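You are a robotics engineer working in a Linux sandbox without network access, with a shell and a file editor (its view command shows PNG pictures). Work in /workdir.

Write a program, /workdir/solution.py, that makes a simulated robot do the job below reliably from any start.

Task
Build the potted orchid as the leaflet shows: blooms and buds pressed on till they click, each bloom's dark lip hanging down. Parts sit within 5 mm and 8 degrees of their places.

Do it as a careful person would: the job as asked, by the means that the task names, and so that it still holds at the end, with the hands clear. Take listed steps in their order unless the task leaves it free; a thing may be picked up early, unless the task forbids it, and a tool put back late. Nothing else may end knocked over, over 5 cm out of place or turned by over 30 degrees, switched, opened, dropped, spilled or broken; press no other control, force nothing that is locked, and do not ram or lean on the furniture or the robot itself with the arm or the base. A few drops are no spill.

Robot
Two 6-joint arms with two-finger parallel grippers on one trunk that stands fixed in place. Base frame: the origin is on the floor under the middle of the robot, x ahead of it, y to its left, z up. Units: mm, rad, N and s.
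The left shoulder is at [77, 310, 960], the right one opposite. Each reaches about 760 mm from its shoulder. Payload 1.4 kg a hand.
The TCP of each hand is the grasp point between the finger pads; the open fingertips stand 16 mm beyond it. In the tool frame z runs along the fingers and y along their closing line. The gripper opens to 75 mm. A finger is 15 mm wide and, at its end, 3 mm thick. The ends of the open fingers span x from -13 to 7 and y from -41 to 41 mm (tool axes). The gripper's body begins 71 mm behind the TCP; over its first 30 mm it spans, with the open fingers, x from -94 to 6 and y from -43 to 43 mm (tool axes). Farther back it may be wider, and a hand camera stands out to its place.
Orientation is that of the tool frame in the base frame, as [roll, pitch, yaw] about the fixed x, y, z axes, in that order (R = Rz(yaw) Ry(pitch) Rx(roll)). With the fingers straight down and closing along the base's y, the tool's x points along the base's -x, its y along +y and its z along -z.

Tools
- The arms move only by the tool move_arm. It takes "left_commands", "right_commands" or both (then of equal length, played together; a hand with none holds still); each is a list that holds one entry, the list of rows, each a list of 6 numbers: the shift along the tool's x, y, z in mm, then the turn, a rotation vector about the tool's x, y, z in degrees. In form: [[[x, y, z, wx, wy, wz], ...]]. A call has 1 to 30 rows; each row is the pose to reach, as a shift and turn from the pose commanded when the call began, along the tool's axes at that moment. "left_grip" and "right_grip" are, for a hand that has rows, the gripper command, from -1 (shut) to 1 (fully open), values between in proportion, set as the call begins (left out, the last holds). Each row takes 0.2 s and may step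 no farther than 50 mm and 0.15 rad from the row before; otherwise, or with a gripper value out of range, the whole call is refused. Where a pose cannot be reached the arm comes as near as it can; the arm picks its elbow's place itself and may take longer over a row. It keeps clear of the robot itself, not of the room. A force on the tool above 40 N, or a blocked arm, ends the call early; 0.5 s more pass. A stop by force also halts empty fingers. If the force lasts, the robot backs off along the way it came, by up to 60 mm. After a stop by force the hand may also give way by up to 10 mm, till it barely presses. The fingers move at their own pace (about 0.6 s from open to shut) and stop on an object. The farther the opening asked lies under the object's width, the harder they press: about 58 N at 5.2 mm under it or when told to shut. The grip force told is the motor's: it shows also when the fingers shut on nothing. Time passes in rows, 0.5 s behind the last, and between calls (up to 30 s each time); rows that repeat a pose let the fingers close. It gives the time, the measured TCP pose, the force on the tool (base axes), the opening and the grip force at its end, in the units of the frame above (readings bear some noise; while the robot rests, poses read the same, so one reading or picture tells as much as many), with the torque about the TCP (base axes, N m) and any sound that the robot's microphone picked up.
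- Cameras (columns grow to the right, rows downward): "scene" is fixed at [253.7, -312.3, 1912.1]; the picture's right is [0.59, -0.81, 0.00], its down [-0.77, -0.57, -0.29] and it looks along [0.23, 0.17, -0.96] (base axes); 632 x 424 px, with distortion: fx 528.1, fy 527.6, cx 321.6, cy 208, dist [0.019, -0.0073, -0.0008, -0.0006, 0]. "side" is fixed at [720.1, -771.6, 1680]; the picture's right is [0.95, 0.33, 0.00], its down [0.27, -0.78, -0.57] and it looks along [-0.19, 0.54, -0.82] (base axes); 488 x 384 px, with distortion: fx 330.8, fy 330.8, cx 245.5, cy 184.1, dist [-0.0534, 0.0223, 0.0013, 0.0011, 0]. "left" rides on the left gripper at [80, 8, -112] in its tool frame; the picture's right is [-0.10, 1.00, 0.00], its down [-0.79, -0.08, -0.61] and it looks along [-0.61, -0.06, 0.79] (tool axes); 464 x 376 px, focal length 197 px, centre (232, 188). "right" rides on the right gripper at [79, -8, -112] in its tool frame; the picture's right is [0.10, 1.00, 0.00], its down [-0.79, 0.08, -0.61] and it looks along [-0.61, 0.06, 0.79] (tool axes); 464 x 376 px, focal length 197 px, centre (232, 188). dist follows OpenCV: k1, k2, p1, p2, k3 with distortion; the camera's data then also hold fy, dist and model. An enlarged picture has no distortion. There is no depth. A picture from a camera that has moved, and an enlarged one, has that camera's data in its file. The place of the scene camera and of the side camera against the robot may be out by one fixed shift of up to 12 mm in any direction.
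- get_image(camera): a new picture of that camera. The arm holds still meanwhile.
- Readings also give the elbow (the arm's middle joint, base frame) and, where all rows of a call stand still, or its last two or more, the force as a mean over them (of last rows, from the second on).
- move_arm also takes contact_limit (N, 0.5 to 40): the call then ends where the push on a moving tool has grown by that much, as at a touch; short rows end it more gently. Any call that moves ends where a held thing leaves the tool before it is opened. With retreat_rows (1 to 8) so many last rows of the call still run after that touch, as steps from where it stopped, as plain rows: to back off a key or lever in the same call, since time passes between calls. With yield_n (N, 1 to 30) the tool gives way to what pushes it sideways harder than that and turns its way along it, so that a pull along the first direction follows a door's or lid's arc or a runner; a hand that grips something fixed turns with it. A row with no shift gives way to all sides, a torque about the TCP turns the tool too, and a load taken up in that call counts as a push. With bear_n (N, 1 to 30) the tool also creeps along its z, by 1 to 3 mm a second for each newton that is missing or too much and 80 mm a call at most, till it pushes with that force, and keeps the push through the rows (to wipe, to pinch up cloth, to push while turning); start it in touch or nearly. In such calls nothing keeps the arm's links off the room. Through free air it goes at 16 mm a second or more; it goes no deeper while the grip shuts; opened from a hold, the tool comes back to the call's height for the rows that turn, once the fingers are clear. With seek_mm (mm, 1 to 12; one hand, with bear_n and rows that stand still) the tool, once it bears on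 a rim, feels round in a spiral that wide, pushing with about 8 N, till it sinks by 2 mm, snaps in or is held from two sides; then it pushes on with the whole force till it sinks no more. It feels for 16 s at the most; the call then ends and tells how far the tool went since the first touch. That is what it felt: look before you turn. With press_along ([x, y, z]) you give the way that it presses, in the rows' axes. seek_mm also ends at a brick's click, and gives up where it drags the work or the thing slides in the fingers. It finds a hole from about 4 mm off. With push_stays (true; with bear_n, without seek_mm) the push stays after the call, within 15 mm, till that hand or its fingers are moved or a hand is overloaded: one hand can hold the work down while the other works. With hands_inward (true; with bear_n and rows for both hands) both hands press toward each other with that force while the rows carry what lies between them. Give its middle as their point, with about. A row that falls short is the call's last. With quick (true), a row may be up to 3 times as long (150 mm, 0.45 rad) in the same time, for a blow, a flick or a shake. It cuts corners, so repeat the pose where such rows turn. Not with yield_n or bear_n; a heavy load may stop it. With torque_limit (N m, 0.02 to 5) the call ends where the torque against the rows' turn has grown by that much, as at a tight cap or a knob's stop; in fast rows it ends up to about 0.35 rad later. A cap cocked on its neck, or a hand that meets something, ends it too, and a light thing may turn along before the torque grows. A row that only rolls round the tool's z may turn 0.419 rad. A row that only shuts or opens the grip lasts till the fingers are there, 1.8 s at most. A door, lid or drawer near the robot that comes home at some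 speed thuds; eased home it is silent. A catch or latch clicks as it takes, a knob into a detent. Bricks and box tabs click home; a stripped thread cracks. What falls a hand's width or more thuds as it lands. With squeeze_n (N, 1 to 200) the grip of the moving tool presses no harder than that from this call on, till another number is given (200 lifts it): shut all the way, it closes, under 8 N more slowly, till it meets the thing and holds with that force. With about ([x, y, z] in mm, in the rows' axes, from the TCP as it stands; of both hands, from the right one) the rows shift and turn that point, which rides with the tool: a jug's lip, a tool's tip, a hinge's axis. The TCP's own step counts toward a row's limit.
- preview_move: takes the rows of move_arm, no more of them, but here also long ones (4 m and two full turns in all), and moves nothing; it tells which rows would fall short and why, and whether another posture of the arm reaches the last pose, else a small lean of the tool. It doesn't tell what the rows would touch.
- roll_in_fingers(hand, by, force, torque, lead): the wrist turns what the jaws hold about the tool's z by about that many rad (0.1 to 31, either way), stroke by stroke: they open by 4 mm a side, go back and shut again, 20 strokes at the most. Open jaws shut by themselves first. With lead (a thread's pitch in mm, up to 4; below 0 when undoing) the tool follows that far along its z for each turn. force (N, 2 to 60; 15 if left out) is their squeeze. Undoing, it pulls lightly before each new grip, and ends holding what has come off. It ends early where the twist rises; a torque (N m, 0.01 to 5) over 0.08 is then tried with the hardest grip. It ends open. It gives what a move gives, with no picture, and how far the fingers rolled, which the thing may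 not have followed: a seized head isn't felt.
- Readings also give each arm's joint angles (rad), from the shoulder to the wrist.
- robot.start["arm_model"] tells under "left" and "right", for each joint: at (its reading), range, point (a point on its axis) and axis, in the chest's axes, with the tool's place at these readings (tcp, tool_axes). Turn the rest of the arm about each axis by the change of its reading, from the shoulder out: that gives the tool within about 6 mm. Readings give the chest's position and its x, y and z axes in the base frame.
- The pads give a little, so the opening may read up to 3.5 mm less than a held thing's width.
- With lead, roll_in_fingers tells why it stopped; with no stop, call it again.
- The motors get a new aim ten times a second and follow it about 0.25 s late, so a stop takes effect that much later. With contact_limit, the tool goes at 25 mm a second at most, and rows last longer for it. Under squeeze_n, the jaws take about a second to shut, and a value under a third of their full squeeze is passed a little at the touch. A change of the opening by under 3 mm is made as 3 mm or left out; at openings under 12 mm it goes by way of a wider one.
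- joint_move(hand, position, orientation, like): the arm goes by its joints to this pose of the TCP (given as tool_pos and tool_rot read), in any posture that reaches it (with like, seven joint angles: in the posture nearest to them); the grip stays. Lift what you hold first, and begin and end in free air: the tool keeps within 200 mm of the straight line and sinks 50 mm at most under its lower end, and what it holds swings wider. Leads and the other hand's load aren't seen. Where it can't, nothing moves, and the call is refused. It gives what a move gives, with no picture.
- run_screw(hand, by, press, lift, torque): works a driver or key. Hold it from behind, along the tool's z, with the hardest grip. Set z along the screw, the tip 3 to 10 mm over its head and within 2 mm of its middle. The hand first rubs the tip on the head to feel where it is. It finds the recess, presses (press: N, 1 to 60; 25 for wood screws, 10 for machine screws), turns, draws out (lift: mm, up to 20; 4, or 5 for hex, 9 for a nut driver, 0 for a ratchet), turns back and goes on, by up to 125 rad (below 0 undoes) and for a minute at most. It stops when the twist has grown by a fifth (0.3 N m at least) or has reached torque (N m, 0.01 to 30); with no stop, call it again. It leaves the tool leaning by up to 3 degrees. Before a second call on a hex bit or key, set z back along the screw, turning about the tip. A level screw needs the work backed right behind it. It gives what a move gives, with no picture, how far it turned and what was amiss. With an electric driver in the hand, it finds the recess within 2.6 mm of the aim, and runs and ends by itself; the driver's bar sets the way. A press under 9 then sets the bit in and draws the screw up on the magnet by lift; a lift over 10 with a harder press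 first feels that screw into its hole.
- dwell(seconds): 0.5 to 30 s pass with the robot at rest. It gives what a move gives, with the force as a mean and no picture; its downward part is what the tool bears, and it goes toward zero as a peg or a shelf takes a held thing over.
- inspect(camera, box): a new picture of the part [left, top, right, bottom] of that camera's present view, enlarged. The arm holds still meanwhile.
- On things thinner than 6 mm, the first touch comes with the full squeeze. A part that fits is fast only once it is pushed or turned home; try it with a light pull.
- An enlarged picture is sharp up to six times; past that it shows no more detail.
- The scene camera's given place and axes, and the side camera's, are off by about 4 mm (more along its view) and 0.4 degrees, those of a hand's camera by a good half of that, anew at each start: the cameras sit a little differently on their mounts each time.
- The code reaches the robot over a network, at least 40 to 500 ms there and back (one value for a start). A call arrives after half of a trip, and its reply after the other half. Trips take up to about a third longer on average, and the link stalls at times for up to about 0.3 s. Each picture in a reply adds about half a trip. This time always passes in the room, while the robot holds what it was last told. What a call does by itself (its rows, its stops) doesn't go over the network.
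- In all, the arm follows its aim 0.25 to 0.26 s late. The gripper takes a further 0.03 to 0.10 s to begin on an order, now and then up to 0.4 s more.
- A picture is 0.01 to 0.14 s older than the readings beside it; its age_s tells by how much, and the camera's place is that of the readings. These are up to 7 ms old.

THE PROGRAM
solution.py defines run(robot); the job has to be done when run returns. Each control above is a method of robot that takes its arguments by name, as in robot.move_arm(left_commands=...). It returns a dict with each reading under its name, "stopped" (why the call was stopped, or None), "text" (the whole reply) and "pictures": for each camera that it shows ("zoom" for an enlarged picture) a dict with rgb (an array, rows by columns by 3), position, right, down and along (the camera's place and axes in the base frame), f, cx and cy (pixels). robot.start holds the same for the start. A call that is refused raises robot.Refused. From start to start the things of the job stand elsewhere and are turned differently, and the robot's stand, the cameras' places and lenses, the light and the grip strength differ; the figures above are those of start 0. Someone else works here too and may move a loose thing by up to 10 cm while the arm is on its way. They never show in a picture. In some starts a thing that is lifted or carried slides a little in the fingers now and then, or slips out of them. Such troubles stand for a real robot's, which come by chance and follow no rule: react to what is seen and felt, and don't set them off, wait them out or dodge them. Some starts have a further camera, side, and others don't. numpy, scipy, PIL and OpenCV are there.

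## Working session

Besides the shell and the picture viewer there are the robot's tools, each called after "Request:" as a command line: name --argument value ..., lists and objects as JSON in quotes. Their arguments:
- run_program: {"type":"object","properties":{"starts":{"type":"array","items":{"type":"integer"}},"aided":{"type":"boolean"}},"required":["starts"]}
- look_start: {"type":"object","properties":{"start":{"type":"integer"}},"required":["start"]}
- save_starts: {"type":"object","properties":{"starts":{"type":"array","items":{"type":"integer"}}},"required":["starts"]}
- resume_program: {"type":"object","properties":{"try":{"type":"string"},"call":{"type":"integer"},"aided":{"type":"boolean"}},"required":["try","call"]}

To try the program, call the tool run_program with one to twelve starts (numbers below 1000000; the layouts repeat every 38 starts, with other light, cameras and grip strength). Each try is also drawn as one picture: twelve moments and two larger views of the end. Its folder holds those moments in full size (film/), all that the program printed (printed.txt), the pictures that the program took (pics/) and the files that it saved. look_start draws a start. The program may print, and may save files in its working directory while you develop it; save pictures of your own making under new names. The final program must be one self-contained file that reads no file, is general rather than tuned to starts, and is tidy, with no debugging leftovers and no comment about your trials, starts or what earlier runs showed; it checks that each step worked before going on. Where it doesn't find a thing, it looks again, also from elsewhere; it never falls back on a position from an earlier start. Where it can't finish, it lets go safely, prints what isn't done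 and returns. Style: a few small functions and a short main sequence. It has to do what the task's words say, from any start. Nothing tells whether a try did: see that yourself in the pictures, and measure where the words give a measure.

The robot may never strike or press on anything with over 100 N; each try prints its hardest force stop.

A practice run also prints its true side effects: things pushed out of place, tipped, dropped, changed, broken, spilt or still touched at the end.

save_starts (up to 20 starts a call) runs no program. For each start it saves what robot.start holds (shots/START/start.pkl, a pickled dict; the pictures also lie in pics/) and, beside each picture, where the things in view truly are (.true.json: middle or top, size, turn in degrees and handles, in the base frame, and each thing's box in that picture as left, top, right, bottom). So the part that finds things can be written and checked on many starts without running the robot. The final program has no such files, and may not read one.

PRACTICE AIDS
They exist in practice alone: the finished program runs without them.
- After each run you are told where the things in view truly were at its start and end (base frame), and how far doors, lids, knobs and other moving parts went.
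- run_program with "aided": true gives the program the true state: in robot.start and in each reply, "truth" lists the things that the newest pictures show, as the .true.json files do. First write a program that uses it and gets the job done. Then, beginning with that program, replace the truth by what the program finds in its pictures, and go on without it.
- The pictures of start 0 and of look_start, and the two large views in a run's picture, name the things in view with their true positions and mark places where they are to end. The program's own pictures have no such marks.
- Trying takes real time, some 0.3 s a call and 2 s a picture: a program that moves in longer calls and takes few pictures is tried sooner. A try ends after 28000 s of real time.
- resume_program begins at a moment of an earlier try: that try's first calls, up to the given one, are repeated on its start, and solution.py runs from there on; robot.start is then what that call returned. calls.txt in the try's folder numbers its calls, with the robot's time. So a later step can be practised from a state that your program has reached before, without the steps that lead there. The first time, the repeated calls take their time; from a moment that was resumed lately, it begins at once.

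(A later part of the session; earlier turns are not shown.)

```bash
cd /workdir; cat dev/src/a_geom.py dev/src/b_models.py
```

```text
import copy
import functools

import cv2
import numpy as np
from scipy.interpolate import PchipInterpolator
from scipy.linalg import block_diag
from scipy.optimize import least_squares
from scipy.spatial import ConvexHull, cKDTree
from scipy.spatial.transform import Rotation

X, Y, Z = np.eye(3)
SIDES = ("left", "right")


# ---------------------------------------------------------------- geometry

def unit(v):
    v = np.asarray(v, float)
    return v / (np.linalg.norm(v, axis=-1, keepdims=True) + 1e-12)


def pose(R=None, p=(0, 0, 0)):
    T = np.eye(4)
    T[:3, 3] = p
    if R is not None:
        T[:3, :3] = R
    return T


def shift(x=0.0, y=0.0, z=0.0):
    return pose(p=(x, y, z))


def turn(axis, degrees):
    return pose(Rotation.from_rotvec(unit(axis) * np.radians(degrees)).as_matrix())


def frame(z, x, p=(0, 0, 0)):
    """The pose at p whose z axis is z and whose x axis is nearest to x."""
    z = unit(z)
    x = unit(np.asarray(x, float) - z * (z @ x))
    return pose(np.c_[x, np.cross(z, x), z], p)


def inv(T):
    return np.linalg.inv(T)


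def apply(T, points):
    return np.asarray(points, float) @ np.swapaxes(T[..., :3, :3], -1, -2) + (T[:3, 3] if T.ndim == 2 else T[:, None, :3, 3])


def twist(T):
    """Shift (mm) and rotation vector (rad) of a pose."""
    return np.r_[T[:3, 3], Rotation.from_matrix(T[:3, :3]).as_rotvec()]


def untwist(v):
    return pose(Rotation.from_rotvec(v[3:]).as_matrix(), v[:3])


def gap(A, B):
    """Distance (mm) and angle (degrees) between two poses."""
    d = twist(inv(A) @ B)
    return np.linalg.norm(d[:3]), np.degrees(np.linalg.norm(d[3:]))


def angle(a, b):
    return np.degrees(np.arccos(np.clip(unit(a) @ unit(b), -1, 1)))


def wrap(a):
    return (a + np.pi) % (2 * np.pi) - np.pi


class Kinematics:
    """One arm: a turntable, three parallel joints and a wrist whose last two axes meet."""

    JOINTS = [0, 1, 3, 4, 5, 6]

    def __init__(self, start, side):
        model, chest = start["arm_model"][side], np.array(start["chest position"])
        self.at = np.array(model["at"])[self.JOINTS]
        self.range = np.array(model["range"])[self.JOINTS]
        self.points = np.array(model["point"])[self.JOINTS] + chest
        self.axes = unit(np.array(model["axis"])[self.JOINTS])
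        tool_axes = Rotation.from_matrix(np.array(model["tool_axes"]).T).as_matrix()
        self.tool = pose(tool_axes, np.array(model["tcp"]) + chest)
        p, a = self.points, self.axes
        wrist = p[4] + a[4] * ((p[5] - p[4]) @ a[4])
        self.wrist_in_tool = apply(inv(self.tool), wrist)
        ahead = np.cross(a[1], Z)
        plane = [complex((v - p[0]) @ ahead, v[2]) for v in (p[1], p[2], p[3], wrist)]
        self.shoulder, self.links = plane[0], np.diff(plane)
        self.base, self.offset = np.eye(4), np.zeros(6)
        self.offset = self.at - self._angles(self.tool[None])[0][0]

    def chain(self, q):
        """For joint angles (n, 6): the tool poses, and each joint's point and axis."""
        q = np.atleast_2d(q)
        T = np.tile(self.base, (len(q), 1, 1))
        points, axes = [], []
        for i in range(6):
            points.append(T[:, :3, :3] @ self.points[i] + T[:, :3, 3])
            axes.append(T[:, :3, :3] @ self.axes[i])
            step = np.tile(np.eye(4), (len(q), 1, 1))
            step[:, :3, :3] = Rotation.from_rotvec(np.outer(q[:, i] - self.at[i], self.axes[i])).as_matrix()
            step[:, :3, 3] = self.points[i] - step[:, :3, :3] @ self.points[i]
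            T = T @ step
        return T @ self.tool, np.stack(points, 1), np.stack(axes, 1)

    def forward(self, q):
        return self.chain(q)[0][0]

    def _angles(self, T):
        w = T[:, :3, :3] @ self.wrist_in_tool + T[:, :3, 3]
        flat = (w[:, 0] - self.points[0, 0]) + 1j * (w[:, 1] - self.points[0, 1])
        heading = np.angle(flat)
        ahead = np.c_[np.cos(heading), np.sin(heading), 0 * heading]
        left = np.cross(Z, ahead)
        z = T[:, :3, 2]
        pitch = np.arctan2(z[:, 2], np.sum(z * ahead, 1))
        lean = np.arcsin(np.clip(np.sum(z * left, 1), -1, 1))
        up = Z * np.cos(pitch)[:, None] - ahead * np.sin(pitch)[:, None]
        roll = np.arctan2(np.sum(T[:, :3, 1] * up, 1), -np.sum(T[:, :3, 0] * up, 1))
        l1, l2, l3 = np.abs(self.links)
        d = np.abs(flat) + 1j * w[:, 2] - l3 * np.exp(1j * pitch) - self.shoulder
        cosine = (np.abs(d) ** 2 - l1 ** 2 - l2 ** 2) / (2 * l1 * l2)
        bend = np.arccos(np.clip(cosine, -1, 1))
        upper = np.angle(d) + np.arctan2(l2 * np.sin(bend), l1 + l2 * np.cos(bend))
        a, hand = self.axes, self.tool[:3, 2]
        q = np.c_[heading * np.sign(a[0, 2]), -upper, bend, wrap(upper - bend - pitch),
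                  lean * np.sign(np.cross(a[4], hand) @ a[3]), roll * np.sign(a[5] @ hand)]
        return q + self.offset, np.where(np.abs(cosine) < 1, bend - 0.15, -0.15 - (np.abs(cosine) - 1))

    def inverse(self, T):
        """For tool poses (n, 4, 4): joint angles, and the margin (rad) to the nearest joint stop or to full stretch."""
        q, stretch = self._angles(inv(self.base) @ np.asarray(T).reshape(-1, 4, 4))
        return q, np.minimum(np.minimum(q - self.range[:, 0], self.range[:, 1] - q).min(1), stretch / 3)


# ---------------------------------------------------------------- the things

TABLE, TABLE_SIZE = 740.0, (680, 1180)

COLOURS = {
    "leaf": lambda r, g, b: (g - np.maximum(r, b)) / (g + 0.05) * 5 - 0.3,
    "stem": lambda r, g, b: np.minimum((g - b) * 6 - 0.3 * (g + 0.05), (g - r) * 5 + 0.7 * (g + 0.05)) / (g + 0.05),
    "soil": lambda r, g, b: np.minimum((g - b) * 4 - 0.4, (g - 0.92 * r) * 16),
    "slot": lambda r, g, b: 1 - (g - b) * 3.5,
    "petal": lambda r, g, b: (np.minimum(r, 1.5 * b) - g - np.maximum(g - b, 0) * 3) / (r + 0.1) * 4 - 0.25,
    "hub": lambda r, g, b: (np.minimum(r, 1.1 * b) - g) / (g + 0.05) * 9 - 0.3,
    "lip": lambda r, g, b: np.minimum(r - 2.6 * g, 3 * (r - 1.3 * b)) / (r + 0.08) * 2.5,
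    "lobe": lambda r, g, b: np.minimum(g - 1.9 * b, 3 * (r - g)) / (g + 0.08) * 2.5,
    "column": lambda r, g, b: np.minimum(g - 0.68 * r, b - 0.45 * r) / (r + 0.08) * 5,
    "bud": lambda r, g, b: np.minimum((g - b) * 5 - 0.6 * (g + 0.05), (g - r) * 7 + 0.9 * (g + 0.05)) / (g + 0.05),
    "wood": lambda r, g, b: np.minimum(r - g, g - b) / (r + 0.1) * 16 - 0.4,
    "finger": lambda r, g, b: 2.2 - (r + g + b) * 1.2,
}


class Model:
    """A rigid thing as convex pieces, each of one colour; those of other colours than COLOURS aren't looked for."""

    def __init__(self, pieces, covers=None):
        self.vertices = np.concatenate([np.asarray(v, float) for v, _ in pieces])
        ends = np.cumsum([len(v) for v, _ in pieces])
        self.pieces = [(np.arange(e - len(v), e), colour) for e, (v, colour) in zip(ends, pieces)]
        self.colours = list(dict.fromkeys(colour for _, colour in pieces if colour in COLOURS))
        self.covers = covers or {}
        self.middle = (self.vertices.min(0) + self.vertices.max(0)) / 2
        self.radius = np.linalg.norm(self.vertices - self.middle, axis=1).max()
        self.skins, self.spacing = {}, 12 if self.radius > 200 else 1.5 if self.radius < 30 else 2.5

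    def skin(self, spacing):
        """Points on the surface, about that far apart."""
        if spacing not in self.skins:
            points = []
            for piece, _ in self.pieces:
                corners = self.vertices[piece][ConvexHull(self.vertices[piece], qhull_options="QJ").simplices]
                n = int(np.linalg.norm(corners - np.roll(corners, 1, 1), axis=2).max() / spacing * 1.5) + 1
                shares = np.array([(i, j, n - i - j) for i in range(n + 1) for j in range(n + 1 - i)]) / n
                points.append((shares @ corners).reshape(-1, 3))
            points = np.concatenate(points)
            self.skins[spacing] = points[np.unique(np.round(points / spacing) @ [1, 1e3, 1e6], return_index=True)[1]]
        return self.skins[spacing]


def box(xs, ys, zs):
    return np.array([(x, y, z) for x in xs for y in ys for z in zs], float)


def ring(centre, axis, radius, n=10):
    T = frame(axis, np.array([0.31, 0.57, 0.76]), centre)
    a = np.arange(n) * 2 * np.pi / n
    return apply(T, np.c_[np.cos(a), np.sin(a), 0 * a] * radius)


def rod(a, b, radius, n=12):
    a, b = np.asarray(a, float), np.asarray(b, float)
    return np.r_[ring(a, b - a, radius, n), ring(b, b - a, radius, n)]


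def lathe(heights, radii):
    return np.concatenate([ring((0, 0, z), Z, r, 16) for z, r in zip(heights, radii)])


def slab(length, width, height):
    return Model([(box([-width / 2, width / 2], [-length / 2, length / 2], [0, height]), "wood")])


def pot_model():
    """Origin under the middle; the spikes' slots lie along y."""
    slots = [(0, 34, 8.78, 4.28), (0, 14, 4.79, 6.76), (28, 0, 4.28, 8.78)]
    pieces = [(box([s * x - a, s * x + a], [s * y - b, s * y + b], [SOIL]), "slot") for x, y, a, b in slots for s in (1, -1)]
    walls = [(apply(turn(Z, a), box([46.5, 50.5], [-50.5, 50.5], [0, 79])), "rim") for a in range(0, 360, 90)]
    return Model([(box([-46, 46], [-46, 46], [SOIL]), "soil")] + pieces + walls, {"soil": ["slot", "rim"]})


def blade(x0, length, heights, widths):
    """Points along a leaf's midrib, the normals there, and the half widths."""
    s = np.array([0, .07, .15, .25, .35, .45, .55, .65, .74, .82, .89, .94, .98, 1])
    rib = np.c_[x0 + length * s, 0 * s, np.polyval(heights, s)]
    return rib, np.cross(unit(np.gradient(rib, s, axis=0)), Y), PchipInterpolator([0, .15, .35, .55, .74, .89, .98, 1], widths)(s)


def leaf_model(rib, normal, half):
    """Origin at the foot of the tang; z up the tang, x toward the blade's tip."""
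    pieces = [(np.r_[box([-2.5, 2.5], [-7, 7], [2, 36.5]), box([-1.5, 1.5], [-6, 6], [0])], "leaf")]
    for side in (Y, -Y):
        edge = rib + np.outer(half, side)
        cuts = np.stack([rib + normal, rib - normal, edge + 0.8 * normal, edge], 1)
        pieces += [(np.r_[a, b], "leaf") for a, b in zip(cuts, cuts[1:])]
    return Model(pieces)


def stem_line(foot, length, heading):
    """A spike's stem, from the top of its tang to its tip."""
    a = np.polyval(heading, (np.arange(160) + 0.5) / 160)
    return np.cumsum(np.r_[[[0, foot, 0]], np.c_[np.sin(a), np.cos(a), 0 * a] * length / 160], 0)


def spike_model(stem, pegs):
    """Origin at the foot of the tang; y up the tang, z along the pegs."""
    pieces = [(np.r_[box([-5, 5], [3, stem[0, 1]], [-3, 3]), box([-3.9, 3.9], [0], [-1.9, 1.9])], "stem")]
    rings = [ring(p, d, 3.05) for p, d in zip(stem[::8], np.gradient(stem, axis=0)[::8])]
    pieces += [(np.r_[a, b], "stem") for a, b in zip(rings, rings[1:])]
    for x, y, root in pegs:
        pieces.append((rod([x, y, -2.8], [x, y, COLLAR], 4.78), "stem"))
        pieces.append((lathe([COLLAR, PEG_TIP - 2, PEG_TIP], [1.95, 1.95, 1.3]) + [x, y, 0], "stem"))
        if root:
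            pieces.append((rod(stem[root], [x, y, -0.5], 2.1), "stem"))
    return Model(pieces)


def petal(heading, r0, r1, width, egg, point, z0, z1, bow, cup, roll=0.0, aside=0.0):
    a = np.arange(20) * np.pi / 10
    u = np.r_[(1 - np.cos(a)) / 2, 0.5]
    v = np.r_[np.sin(a) * (1 - egg * np.cos(a) + point * np.cos(a) ** 2), 0]
    height = z0 + (z1 - z0) * u + 4 * bow * u * (1 - u) + cup * v * v + roll * v
    return apply(turn(Z, heading), np.c_[r0 + (r1 - r0) * u, aside + width * v, height])


def bloom_model():
    """Origin at the mouth of the socket; z toward the face, the lip toward -y."""
    pairs = [(petal(13.99, 1.9, 22.49, 12.22, 0.21, 0, 13.51, 15.83, -2.32, 2.67, 0.18, -0.05), "petal"),
             (petal(-48.18, 0.11, 21.95, 7.52, 0.08, -0.26, 9.98, 13.42, 1.56, -0.9, 0.08, 0.05), "petal"),
             (petal(-41.79, 1.02, 6.99, 2.94, 0.13, 0.08, 14.03, 19.54, 0.18, -0.38, 0.34, 0.39), "lobe")]
    pieces = [(v * [side, 1, 1], colour) for v, colour in pairs for side in (1, -1)]
    pieces += [(petal(90, 0.82, 21.92, 7.45, 0.07, -0.26, 10.41, 14.0, 1.33, -0.81), "petal"),
               (petal(-90, 2.25, 13.91, 5.47, -0.05, -0.07, 14.81, 19.82, 1.49, -1.06), "lip"),
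               (lathe([14.05, 14.6, 15.6, 16.7, 17.7, 18.3], [0.57, 1.56, 2.13, 2.13, 1.56, 0.57]) + 0.94 * Y, "column"),
               (lathe([0, 10], [5, 5]), "hub"), (lathe([11.5, 14.5], [21, 21]), None)]
    return Model(pieces, {"petal": ["lip", "lobe", "column"], "lip": ["lobe", "column"], "lobe": ["column"], "hub": ["petal"]})


def bud_model():
    """Origin at the mouth of the socket; z toward the tip."""
    heights = 10.3 + 16.7 * np.array([0, .08, .2, .35, .5, .65, .8, .92, 1])
    return Model([(lathe([0, 11.3], [5, 5]), "bud"), (lathe(heights, [5.19, 5, 7.32, 7.7, 7.55, 7, 5.11, 2.13, 0.1]), "bud")])


def leaflet_model():
    """An A3 board on a prop. Origin at the middle of its foot; it leans toward +x."""
    return Model([(np.r_[box([0, 200], [-210, 210], [0]), box([150], [-210, 210], [257])], None)])


FINGER = np.array([  # z, x from, x to, inner face, thickness at the edge, thickness at the rib
    (16, -2.27, 4.33, -0.06, 0.01, 0.25), (14.5, -4.79, 6.62, -0.02, 1.63, 2.86), (0, -17.73, 6.36, 0.02, 3.3, 5.61),
    (-12, -28.42, 6.53, 0.76, 3.58, 6.93), (-28, -42.91, 6.66, 0.91, 8.04, 13.38), (-42, -62.45, 6.68, 1.81, 10.33, 18.33),
    (-52, -88.5, 6.87, 2.32, 10.16, 21.45), (-58, -94, 7, 2, 12, 29), (-71, -94, 7, 2, 12, 29)])
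PALM = Model([(box([-94, 10], [-52, 52], [-110, -66]), None)])


def gripper_model(width):
    """The fingers at that opening and the body, in the tool frame."""
    pieces = [(PALM.vertices, None)]
    for side in (1, -1):
        cuts = [np.array([(b, y, z), (a, y, z), (a, y + edge, z), (max(a, b - 6), y + rib, z), (b, y + rib, z)])
                for z, a, b, y, edge, rib in FINGER]
        pieces += [((np.r_[a, b] + Y * width / 2) * [1, side, 1], "finger" if b[0, 2] > -45 else None) for a, b in zip(cuts, cuts[1:])]
    return Model(pieces)


SOIL, COLLAR, PEG_TIP = 75.0, 4.2, 13.0
STEMS = {"tall spike": stem_line(42.98, 277.25, [-1.851, 2.127, -2.308, 0.076]),
         "short spike": stem_line(42.51, 244.48, [1.804, -2.034, 2.244, -0.04])}
PEGS = {"tall spike": [(-38.56, 114.23, 45), (-17.52, 163.92, 62), (-71.62, 157.88, 81), (-68.49, 211.59, 98),
                       (-114.44, 184.11, 115), (-138.1, 233.82, 133), (-177.3, 207.05, 0)],
        "short spike": [(42.12, 109.62, 50), (25.03, 160.72, 70), (77.72, 148.42, 90), (83.5, 201.95, 110),
                        (123.19, 165.83, 130), (160.46, 183.96, 0)]}
BLADES = {"long leaf": blade(-1.89, 116.35, [22.94, -101.31, 79.59, 36.9], [4.52, 11.04, 17.4, 19.87, 18.06, 12.53, 5.49, 1.36]),
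          "short leaf": blade(-1.47, 76.44, [25.09, -105.57, 82.04, 35.29], [3.58, 10.09, 15.08, 16.95, 15.32, 10.43, 4.05, 0.2])}
MODELS = {
    "pot": pot_model(), "bloom": bloom_model(), "bud": bud_model(), "leaflet": leaflet_model(),
    **{name: leaf_model(*BLADES[name]) for name in BLADES},
    "rack": slab(249, 72, 17), "board": slab(259, 103, 8), "pad": slab(223, 138, 11),
    **{name: spike_model(STEMS[name], PEGS[name]) for name in STEMS}}
```

```bash
cd /workdir; cat dev/src/c_vision.py dev/src/d_find.py
```

```text
# ---------------------------------------------------------------- fitting models to pictures

PIXEL_CENTRE = 0.5
EDGE_WEIGHT = 0.25
FAR = 1e4


class View:
    """An undistorted picture, its camera, maps of how well each pixel matches a colour, and the depth of what is in the way."""

    def __init__(self, picture, white, camera=None):
        self.rgb = picture["rgb"].astype(np.float32) / np.float32(white)
        self.f, self.centre = picture["f"], np.array([picture["cx"], picture["cy"]]) - PIXEL_CENTRE
        self.camera = camera_of(picture) if camera is None else camera
        self.doubt = np.array([0.7, 0.7, 0.7, 0.003, 0.003, 0.003])
        self.shape = self.rgb.shape[:2]
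        self.depth = np.full(self.shape, FAR, np.float32)
        self.maps, self.blur = {}, 1.0

    @property
    def hidden(self):
        return self.depth < FAR

    def project(self, points):
        c = apply(inv(self.camera), points)
        return c[..., :2] / np.maximum(c[..., 2:], 5.0) * self.f + self.centre

    def ray(self, pixels):
        p = (np.asarray(pixels, float) - self.centre) / self.f
        return unit(np.concatenate([p, np.ones_like(p[..., :1])], -1)) @ self.camera[:3, :3].T

    def at_height(self, pixels, z):
        ray, eye = self.ray(pixels), self.camera[:3, 3]
        return eye + ray * ((z - eye[2]) / ray[..., 2:])

    def distance(self, points):
        return np.maximum((points - self.camera[:3, 3]) @ self.camera[:3, 2], 20.0)

    def scale(self, point):
        """Pixels per mm at a point."""
        return self.f / self.distance(point)

    def colour(self, name):
        if name not in self.maps:
            r, g, b = cv2.split(cv2.GaussianBlur(self.rgb, (0, 0), self.blur))
            self.maps[name] = np.clip(COLOURS[name](r, g, b), 0, 1).astype(np.float32)
        return self.maps[name]

    def copy(self):
        twin = copy.copy(self)
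        twin.depth = self.depth.copy()
        return twin

    def crop(self, point, radius, density=np.inf):
        """The surroundings of a point, at no more than that many pixels per mm."""
        k = min(1.0, density / self.scale(point))
        half = int(radius * self.scale(point)) + 1
        corner = np.round(self.project(point)).astype(int) - half
        move, size = np.float32(np.c_[np.eye(2), -corner]), (2 * half, 2 * half)
        part, n = copy.copy(self), max(int(2 * half * k), 4)
        part.rgb = cv2.resize(cv2.warpAffine(self.rgb, move, size), (n, n), interpolation=cv2.INTER_AREA)
        part.depth = cv2.resize(cv2.warpAffine(self.depth, move, size, flags=cv2.INTER_NEAREST), (n, n), interpolation=cv2.INTER_NEAREST)
        part.f, part.centre = self.f * n / size[0], (self.centre - corner + 0.5) * n / size[0] - 0.5
        part.shape, part.maps, part.blur = (n, n), {}, max(self.blur * k, 0.3)
        return part

    def paint(self, model, T, colour=None):
        """The silhouette of a model, or of its pieces of one colour."""
        image = np.zeros(self.shape, np.uint8)
        pixels = np.round(np.clip(self.project(apply(T, model.vertices)), -4000, 4000) * 16).astype(np.int32)
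        for piece, name in model.pieces:
            if colour in (None, name):
                cv2.fillConvexPoly(image, cv2.convexHull(pixels[piece]), 1, shift=4)
        return image

    def hide(self, model, T, border=3):
        """Leave out all that a model's silhouette covers."""
        self.depth[grow(self.paint(model, T), border) > 0] = 0

    def cover(self, points, spacing):
        """Leave out what lies behind a surface, given as points that far apart."""
        pixels, distance = np.round(self.project(points)).astype(int), self.distance(points)
        inside = (pixels >= 0).all(1) & (pixels < self.shape[::-1]).all(1) & (distance > 30)
        if inside.any():
            layer = np.full(self.shape, FAR, np.float32)
            np.minimum.at(layer, (pixels[inside, 1], pixels[inside, 0]), distance[inside])
            size = 2 * int(0.8 * spacing * self.f / np.median(distance[inside])) + 3
            self.depth = np.minimum(self.depth, cv2.erode(layer, np.ones((size, size))))

    def cover_balls(self, balls):
        layer = np.full(self.shape, FAR, np.float32)
        for ball in balls[np.argsort(-self.distance(balls[:, :3]))]:
            distance, pixel = self.distance(ball[:3]), np.clip(self.project(ball[:3]), -9000, 9000)
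            if distance > 20 + ball[3]:
                cv2.circle(layer, pixel.astype(int).tolist(), int(ball[3] * self.f / distance) + 1, distance - ball[3], -1)
        self.depth = np.minimum(self.depth, layer)


def camera_of(picture):
    return pose(Rotation.from_matrix(np.c_[picture["right"], picture["down"], picture["along"]]).as_matrix(), picture["position"])


def grow(mask, pixels):
    return cv2.dilate(mask, np.ones((2 * int(pixels) + 1,) * 2, np.uint8))


def grey_of(rgb):
    """The colour that this camera gives to grey things."""
    x = rgb[::4, ::4].reshape(-1, 3).astype(float)
    x = x[x.sum(1) > np.percentile(x.sum(1), 45)]
    grey = np.median(x, 0)
    for limit in (0.2, 0.1, 0.06):
        tint = np.ptp(x / grey, axis=1) / (x / grey).mean(1)
        grey = np.median(x[tint <= max(limit, np.percentile(tint, 10))], 0)
    return grey


def mosaic(tiles):
    """One picture from enlargements that share a camera."""
    f = max(t["f"] for t in tiles)
    spans = np.array([(np.array([(0, 0), t["rgb"].shape[1::-1]]) - [t["cx"], t["cy"]]) * f / t["f"] for t in tiles])
    low, high = spans[:, 0].min(0), spans[:, 1].max(0)
    rgb = np.zeros((*(high - low).astype(int)[::-1], 3), np.uint8)
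    for t, span in zip(tiles, spans):
        k = f / t["f"]
        move = np.c_[np.eye(2) * k, span[0] - low + PIXEL_CENTRE * (k - 1)]
        cv2.warpAffine(t["rgb"], move, rgb.shape[1::-1], rgb, cv2.INTER_LINEAR, cv2.BORDER_TRANSPARENT)
    seams = rgb.max(2) == 0
    rgb[seams] = cv2.dilate(rgb, np.ones((5, 5)))[seams]
    return dict(tiles[0], rgb=rgb, f=f, cx=-low[0], cy=-low[1])


def sample(image, pixels, outside=0):
    p = pixels.astype(np.float32).reshape(len(pixels), -1, 2)
    return cv2.remap(image, p[..., 0], p[..., 1], cv2.INTER_LINEAR, borderValue=outside).reshape(pixels.shape[:-1] + image.shape[2:])


def outline(view, model, T, spacing=5.0):
    """Points on the visible borders of a model's colours, in its own frame, with their outward normals and colours."""
    pixels = np.clip(view.project(apply(T, model.vertices)), -4000, 4000)
    found = [(np.zeros((0, 3)), np.zeros((0, 2)), np.zeros(0, str))]
    for colour in model.colours:
        hulls = [piece[cv2.convexHull(pixels[piece].astype(np.float32), returnPoints=False)[:, 0]]
                 for piece, name in model.pieces if name == colour]
        a, b = np.concatenate(hulls), np.concatenate([np.roll(h, -1) for h in hulls])
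        step = pixels[b] - pixels[a]
        run = np.r_[0, np.cumsum(np.linalg.norm(step, axis=1))]
        at = np.arange(spacing / 2, run[-1], max(spacing, run[-1] / 6000))
        if len(at):
            k = np.searchsorted(run, at) - 1
            local = model.vertices[a[k]] + (model.vertices[b[k]] - model.vertices[a[k]]) * ((at - run[k]) / (run[k + 1] - run[k]))[:, None]
            point, normal = view.project(apply(T, local)), unit(step[k, ::-1] * [1, -1])
            ahead = np.minimum(sample(view.depth, point + 3 * normal), sample(view.depth, point - 3 * normal))
            keep = (sample(view.paint(model, T, colour), point + 2.2 * normal, 1) == 0) & (ahead > view.distance(apply(T, local)) - 2)
            for other in model.covers.get(colour, ()):
                keep &= sample(view.paint(model, T, other), point - 2 * normal) == 0
            found.append((local[keep], normal[keep], np.full(keep.sum(), colour)))
    return [np.concatenate(v) for v in zip(*found)]


def find_edges(view, points, normals, colours, reach):
    """How far along each normal the colour really ends (pixels), and how clearly."""
    steps = np.arange(-reach - 4, reach + 5, dtype=float)
    lines = view.project(points)[:, None] + normals[:, None] * steps[:, None]
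    value = np.zeros(lines.shape[:2], np.float32)
    for name in set(colours):
        value[colours == name] = sample(view.colour(name), lines[colours == name])
    drop = (value[:, :-8] + value[:, 1:-7] + value[:, 2:-6] - value[:, 6:-2] - value[:, 7:-1] - value[:, 8:]) / 3
    drop += 0.5 * (value[:, 3:-5] - value[:, 5:-3])
    blind = sample(view.depth, lines) < view.distance(points)[:, None] - 2
    drop[blind[:, :-8] | blind[:, 8:]] = 0
    best = np.argmax(drop * (1 - 0.4 * (steps[4:-4] / reach) ** 2), 1)
    rows = np.arange(len(points))
    near = best[:, None] + np.arange(9)
    rgb = sample(view.rgb, lines[rows[:, None], near])
    slope = np.maximum(np.einsum("nkc,nc->nk", np.diff(rgb, axis=1), rgb[:, 7] - rgb[:, 1]), 0) ** 2
    middle = slope @ (np.arange(8) - 3.5) / (slope.sum(1) + 1e-12)
    return steps[4:-4][best] + middle, drop[rows, best]


class Estimate:
    """The pose of a model as some views show it. prior: the information matrix of the first guess, in the model's frame."""

    def __init__(self, model, T, prior, views):
        self.model, self.T, self.guess, self.prior, self.views = model, T, T, prior, views
        self.share, self.covariance = 0.0, inv(prior)


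class Edges:
    """The edges of one estimate in one view, as terms of a least-squares fit."""

    def __init__(self, estimate, view, reach):
        self.estimate, self.view, self.reach = estimate, view, reach
        self.local, self.normal, colour = outline(view, estimate.model, estimate.T)
        if len(self.local):
            points = apply(estimate.T, self.local)
            offset, clear = find_edges(view, points, self.normal, colour, reach)
            self.target, self.clear = np.sum(view.project(points) * self.normal, 1) + offset, clear > 0.3

    def terms(self):
        """Information and pull for the model's and the camera's twist, with the outline free to swell a little."""
        view, T = self.view, self.estimate.T
        M = inv(view.camera) @ T
        c = apply(M, self.local)
        miss = self.target - np.sum(view.project(apply(T, self.local)) * self.normal, 1)
        slope = np.c_[self.normal, -np.sum(self.normal * c[:, :2], 1) / c[:, 2]] * (view.f / c[:, 2:])
        own = slope @ M[:3, :3]
        jac = np.c_[own, np.cross(self.local, own), -slope, -np.cross(c, slope), miss, np.ones(len(c))]
        weight = self.clear / (1 + (miss / max(self.reach / 3, 1.0)) ** 2) ** 2 * EDGE_WEIGHT
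        self.hits = self.clear & (np.abs(miss) < np.maximum(1.5, 0.5 * view.f / c[:, 2]))
        A = jac.T @ (jac * weight[:, None])
        A = A[:13, :13] - np.outer(A[13, :13], A[13, :13]) / (A[13, 13] + 4)
        return A[:12, :12], A[:12, 12]


def fit(estimates, reaches, moved=None):
    """Move the estimates onto their edges. All have the same views, each masked its own way; the cameras may shift a little."""
    cameras = [view.camera for view in estimates[0].views]
    for estimate in estimates:
        estimate.views = [copy.copy(view) for view in estimate.views]
        for view, camera in zip(estimate.views, moved or cameras):
            view.camera = camera
    prior = block_diag(*[e.prior for e in estimates], *[np.diag(view.doubt ** -2.0) for view in estimates[0].views])
    for reach in reaches:
        edges = {(i, j + len(estimates)): Edges(e, view, reach) for i, e in enumerate(estimates) for j, view in enumerate(e.views)}
        edges = {key: edge for key, edge in edges.items() if len(edge.local) >= 6}
        for _ in range(3):
            back = [inv(e.T) @ e.guess for e in estimates] + [inv(v.camera) @ C for v, C in zip(estimates[0].views, cameras)]
            information, pull = prior.copy(), prior @ np.concatenate([twist(T) for T in back])
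            for (i, j), edge in edges.items():
                rows = np.r_[6 * i:6 * i + 6, 6 * j:6 * j + 6]
                A, b = edge.terms()
                information[np.ix_(rows, rows)] += A
                pull[rows] += b
            steps = [untwist(v) for v in np.linalg.solve(information, pull).reshape(-1, 6)]
            for estimate, step in zip(estimates, steps):
                estimate.T = estimate.T @ step
                for view, move in zip(estimate.views, steps[len(estimates):]):
                    view.camera = view.camera @ move
    for i, estimate in enumerate(estimates):
        hits = np.concatenate([edge.hits for key, edge in edges.items() if key[0] == i] + [np.zeros(6)])
        estimate.share, estimate.covariance = hits.mean(), inv(information)[6 * i:6 * i + 6, 6 * i:6 * i + 6]
    return estimates


def leeway(T, mm, degrees, about=(0, 0, 0)):
    """Information matrix, in the frame T, of a point of it known to mm and a turn known to degrees (base axes)."""
    to_base = np.kron(np.eye(2), T[:3, :3])
    to_base[:3, 3:] = T[:3, :3] @ np.cross(np.eye(3), about).T
    sigma = np.r_[np.broadcast_to(mm, 3), np.radians(np.broadcast_to(degrees, 3))]
    return to_base.T @ np.diag(sigma ** -2.0) @ to_base


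def slide(view, model, T, reach_mm, twists=(0,)):
    """The pose whose silhouette matches best among those shifted across the line of sight and turned about it."""
    middle = apply(T, model.middle)
    sight, scale = unit(middle - view.camera[:3, 3]), view.scale(middle)
    k = min(1.0, 1.2 / scale)
    pad = int(reach_mm * scale * k) + 2

    def small(image):
        return cv2.resize(image.astype(np.float32), None, fx=k, fy=k, interpolation=cv2.INTER_AREA)

    seen = {c: cv2.copyMakeBorder(small(np.where(view.depth < view.distance(middle), 0, view.colour(c) - 0.3)), pad, pad, pad, pad, cv2.BORDER_CONSTANT, value=0)
            for c in model.colours}
    far = np.hypot(*np.mgrid[-pad:pad + 1, -pad:pad + 1]) / pad
    best = (-np.inf, T)
    for degrees in twists:
        U = shift(*middle) @ turn(sight, degrees) @ shift(*-middle) @ T
        total = 0
        for c in model.colours:
            mask = small(view.paint(model, U, c))
            ring = cv2.dilate(mask, np.ones((5, 5), np.uint8)) - mask
            total = total + cv2.matchTemplate(seen[c], mask - 0.5 * ring, cv2.TM_CCORR) / np.sqrt(mask.sum() + 20)
        total = total * (1 - 0.2 * far ** 2)
        row, col = np.unravel_index(np.argmax(total), total.shape)
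        if total[row, col] > best[0]:
            ray = view.ray(view.project(middle) + (np.array([col, row]) - pad) / k)
            eye, swing = view.camera[:3, 3], np.cross(sight, ray)
            best = (total[row, col], shift(*eye) @ untwist(np.r_[0, 0, 0, swing]) @ shift(*-eye) @ U)
    return best[1]


# ---------------------------------------------------------------- finding the things on the table

def leaning(*degrees):
    return [np.array([-np.sin(a), 0, np.cos(a)]) for a in np.radians(degrees)]


RESTS = {  # the ways in which a thing can lie: which of its own directions is up
    "long leaf": leaning(3, 10, 18, 28) + [(0, 0.98, 0.18), (0, -0.98, 0.18), (0.21, 0, -0.98)],
    "short leaf": leaning(3, 12, 27, 42) + [(0.08, 0.99, 0.13), (0.08, -0.99, 0.13), (0.55, 0, -0.83)],
    "bloom": [Z] + [(0.57 * np.cos(a), 0.57 * np.sin(a), 0.82) for a in np.radians(range(30, 360, 60))],
    "bud": [(0.985, 0, 0.17), Z], "tall spike": [Z, -Z], "short spike": [Z, -Z]}
LAID = {"long leaf": leaning(18)[0], "short leaf": leaning(27)[0], **{kind: RESTS[kind][0] for kind in ("bloom", "bud", *STEMS)}}
COUNTS = {"pot": 1, "rack": 1, "board": 2, "pad": 2, "bloom": 11, "bud": 2, "long leaf": 2, "short leaf": 2, "tall spike": 1, "short spike": 1}
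SEARCH = {  # for each colour: the least area of a patch (mm2), pixels per mm and step (degrees) of the search
    "soil": (2500, 0.5, 6), "wood": (3000, 0.25, 4), "petal": (250, 0.9, 15), "stem": (150, 0.4, 4), "leaf": (80, 0.5, 10), "bud": (80, 1.2, 20)}
FIXTURES = ("rack", "board", "pad")


class Thing:
    """Something with a pose. It moves with its parent, which is the part that it sits in or the arm that holds it."""

    def __init__(self, kind, local, parent=None):
        self.kind, self.model, self.local, self.parent = kind, MODELS[kind], local, parent

    @property
    def T(self):
        return self.parent.T @ self.local if self.parent else self.local

    @T.setter
    def T(self, T):
        self.local = inv(self.parent.T) @ T if self.parent else T

    def attach(self, parent):
        T, self.parent = self.T, parent
        self.T = T

    @property
    def loose(self):
        return self.kind in RESTS and self.parent is None

    @property
    def middle(self):
        return apply(self.T, self.model.middle)

    @property
    def skin(self):
        return apply(self.T, self.model.skin(self.model.spacing))


def level(up, yaw=0.0):
    """The turn that brings a thing's own direction up to the vertical."""
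    up = unit(up)
    return turn(Z, yaw) @ (turn(np.cross(up, Z), angle(up, Z)) if up[2] > -0.9999 else turn(Y, 180))


def ground(things, points, margin=0.0):
    """The height of the table, or of what lies flat on it, under points."""
    height = np.full(points.shape[:-1], TABLE)
    for thing in things:
        if thing.kind in FIXTURES:
            size, local = thing.model.vertices.max(0), apply(inv(thing.T), points)
            over = (np.abs(local[..., 0]) < size[0] + margin) & (np.abs(local[..., 1]) < size[1] + margin)
            height[over] = np.maximum(height[over], TABLE + size[2])
    return height


def settle(kind, T, things):
    """The pose lowered or raised until the thing rests on what is under it."""
    points = apply(T, MODELS[kind].vertices)
    if kind == "pot" or kind in FIXTURES:
        return shift(z=TABLE - T[2, 3]) @ T
    if "leaf" in kind and T[2, 2] > 0.995 and ground(things, T[None, :3, 3])[0] > TABLE + 14:
        return shift(z=TABLE + 3 - T[2, 3]) @ T
    if "leaf" in kind:
        points = points[points[:, 2] < points[:, 2].min() + 4]
        return shift(z=ground(things, points).min() - points[:, 2].min()) @ T
    if "spike" in kind:
        return shift(z=np.percentile(ground(things, points), 80) - points[:, 2].min()) @ T
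    return shift(z=ground(things, T[None, :3, 3])[0] - points[:, 2].min()) @ T


def along_sight(view, kind, T, things):
    """The resting pose that looks the same from this camera."""
    for _ in range(3):
        middle = apply(T, MODELS[kind].middle)
        T = shift(*view.at_height(view.project(middle), apply(settle(kind, T, things), MODELS[kind].middle)[2]) - middle) @ T
    return T


def guesses(view, kinds, point, reach):
    """Resting poses near a point, best first, by how much of a colour their silhouettes explain."""
    colour = MODELS[kinds[0]].colours[0]
    density, step = SEARCH[colour][1:]
    radius = max(MODELS[k].radius for k in kinds) + 6
    wide, stencil = view.crop(point, radius + reach, density), view.crop(point, radius, density)
    evidence = np.where(wide.hidden, 0, 2 * wide.colour(colour) - 0.9).astype(np.float32)
    if colour == "wood":
        evidence[(evidence < 0) & ((np.ptp(wide.rgb, axis=2) > 0.2) | (wide.rgb.mean(2) > 1.4))] = 0
    mark = {"soil": "slot", "petal": "lip"}.get(colour)
    marked = mark and np.where(wide.hidden, 0, 2 * wide.colour(mark) - 0.9).astype(np.float32)
    found = []
    for kind in kinds:
        model = MODELS[kind]
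        for up in RESTS.get(kind, [Z]):
            best = (-np.inf,)
            for yaw in range(0, 360 if kind in RESTS else 180, step):
                T = shift(*point) @ level(up, yaw) @ shift(*-model.middle)
                mask = stencil.paint(model, T, colour).astype(np.float32)
                score = cv2.matchTemplate(evidence, mask - 0.35 * (grow(mask, 2) - mask), cv2.TM_CCORR)
                if mark:
                    score += 4 * cv2.matchTemplate(marked, stencil.paint(model, T, mark).astype(np.float32), cv2.TM_CCORR)
                if score.max() > best[0]:
                    pixel = np.unravel_index(score.argmax(), score.shape)[::-1] + stencil.project(point)
                    best = (score.max(), kind, shift(*wide.at_height(pixel, point[2]) - point) @ T)
            found.append(best)
    return sorted(found, key=lambda guess: -guess[0])


def blobs(view, colour, table):
    """Where on the table a colour is seen: area, middle and radius of each patch (mm), largest first."""
    mask = ((view.colour(colour) > 0.4) & ~view.hidden).astype(np.uint8)
    _, _, stats, centres = cv2.connectedComponentsWithStats(cv2.morphologyEx(mask, cv2.MORPH_CLOSE, np.ones((3, 3))))
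    found = []
    for (x, y, w, h, area), centre in zip(stats[1:], centres[1:]):
        if area > 15 and view.ray(centre)[2] < -0.2:
            point = view.at_height((x + w / 2, y + h / 2), TABLE + (SOIL if colour == "soil" else 15))
            if inside(table, point) > (25 if colour == "wood" else -20):
                found.append((area / view.scale(point) ** 2, point, max(w, h) / 2 / view.scale(point)))
    return sorted(found, key=lambda blob: -blob[0])


def recognise(view, kinds, point, reach, things):
    """The thing of these kinds that lies near a point, and how well it matches (0 to 1)."""
    ranked, options = guesses(view, kinds, point, reach), []
    for score, kind, T in ranked[:3]:
        if score > max(0.7 * ranked[0][0], 0):
            model, T = MODELS[kind], along_sight(view, kind, T, things)
            part, tilt = view.crop(apply(T, model.middle), model.radius + 15, 1 if kind in FIXTURES else 3), 5 if kind in RESTS else 0.1
            prior = leeway(T, (8, 8, tilt / 2), (tilt, tilt, 10), model.middle)
            found, = fit([Estimate(model, T, prior, [part])], (8, 6, 4, 3, 3))
            odd = 0.85 if found.T[2, 2] < -0.5 else 1
            options.append((odd * (found.share + 0.2) * (1 + score / ranked[0][0]) / 2.4, Thing(kind, found.T)))
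    return max(options, key=lambda option: option[0], default=(0, None))


def find_colour(view, colour, things, table):
    """Add the things of one colour that a view shows and that are still missing; they are then left out of the view."""
    tried = []
    while len(tried) < 8:
        kinds = [k for k, n in COUNTS.items() if MODELS[k].colours[0] == colour and sum(t.kind == k for t in things) < n]
        fresh = [(point, radius) for area, point, radius in blobs(view, colour, table)
                 if area > SEARCH[colour][0] and all(np.linalg.norm(point - p) > 3 for p in tried)]
        if not fresh or not kinds:
            return
        point, radius = fresh[0]
        size = max(MODELS[k].radius for k in kinds)
        match, thing = recognise(view, kinds, point, np.clip(max(radius - 0.4 * size, size - radius), 10, 250), things)
        if match > 0.55:
            things.append(thing)
            view.hide(thing.model, thing.T, 1.5 * view.scale(point))
        else:
            tried.append(point)


def find_things(view, things, table):
    """Add what is missing from a list of things."""
    for thing in things:
        if thing.kind not in FIXTURES:
            view.hide(thing.model, thing.T, (15 if thing.kind == "leaflet" else 8 if thing.parent else 3) * view.scale(thing.middle))
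    for colour in SEARCH:
        find_colour(view.copy() if colour == "wood" else view, colour, things, table)


def inside(table, points):
    """How far points lie inside the table's edges."""
    return np.minimum(points[..., :2] - table[0], table[1] - points[..., :2]).min(-1)


def find_table(view):
    """The table's corners (least and greatest x and y): a light top of known size that stands square to the robot."""
    xs, ys = np.arange(150.0, 800, 2), np.arange(-760.0, 760, 2)
    pixels = view.project(box(xs, ys, [TABLE])).reshape(len(xs), len(ys), 2)
    grey = np.ma.masked_invalid(np.log(sample(cv2.GaussianBlur(view.rgb.mean(2), (0, 0), 1.5), pixels, np.nan) + 0.05))
    row = np.ma.median((grey[4:] - grey[:-4])[:150, 150:-150], axis=1).filled(0).argmax() + 2
    across = np.abs(np.ma.median((grey[:, 4:] - grey[:, :-4])[row + 10:], axis=0).filled(0))
    across = cv2.blur(across[None], (7, 1))[0]
    column = (across[:-TABLE_SIZE[1] // 2] + across[TABLE_SIZE[1] // 2:]).argmax() + 2
    return np.array([xs[row], ys[column]]) + [(0, 0), TABLE_SIZE]


def find_leaflet(view):
    """The leaflet's pose, by its fine print on a light ground."""
    part = view.crop(np.array([800, 0, 850.0]), 520, 0.9)
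    grey = part.rgb.mean(2)
    paper = cv2.morphologyEx(grey, cv2.MORPH_CLOSE, np.ones((7, 7)))
    plain = np.ptp(part.rgb, axis=2) < 0.25 * paper
    ink = ((paper - grey > 0.1 * paper) & (paper > 0.7) & plain & ~part.hidden).astype(np.float32)
    printed = cv2.morphologyEx(ink, cv2.MORPH_CLOSE, np.ones((45, 45)))
    evidence = cv2.GaussianBlur(np.where(part.hidden, 0, 2 * printed - 0.6).astype(np.float32), (0, 0), 4)
    face = np.array([(0.504 * h, y, 0.864 * h) for h in np.linspace(14, 283, 11) for y in np.linspace(-196, 196, 15)])
    best = np.array([780, 0, 0.0])
    for spans in ((240, 260, 48), (30, 36, 8), (8, 8, 2)):
        trials = best + box(*[np.linspace(-s, s, 15) for s in spans])
        turned = face[:, 0] + 1j * face[:, 1]
        flat = turned * np.exp(1j * np.radians(trials[:, 2:])) + trials[:, :1] + 1j * trials[:, 1:2]
        points = np.stack([flat.real, flat.imag, TABLE + face[:, 2] + 0 * flat.real], -1)
        best = trials[sample(evidence, part.project(points.reshape(-1, 3)).reshape(len(trials), -1, 2)).sum(1).argmax()]
    return Thing("leaflet", shift(best[0], best[1], TABLE) @ turn(Z, best[2]))
```

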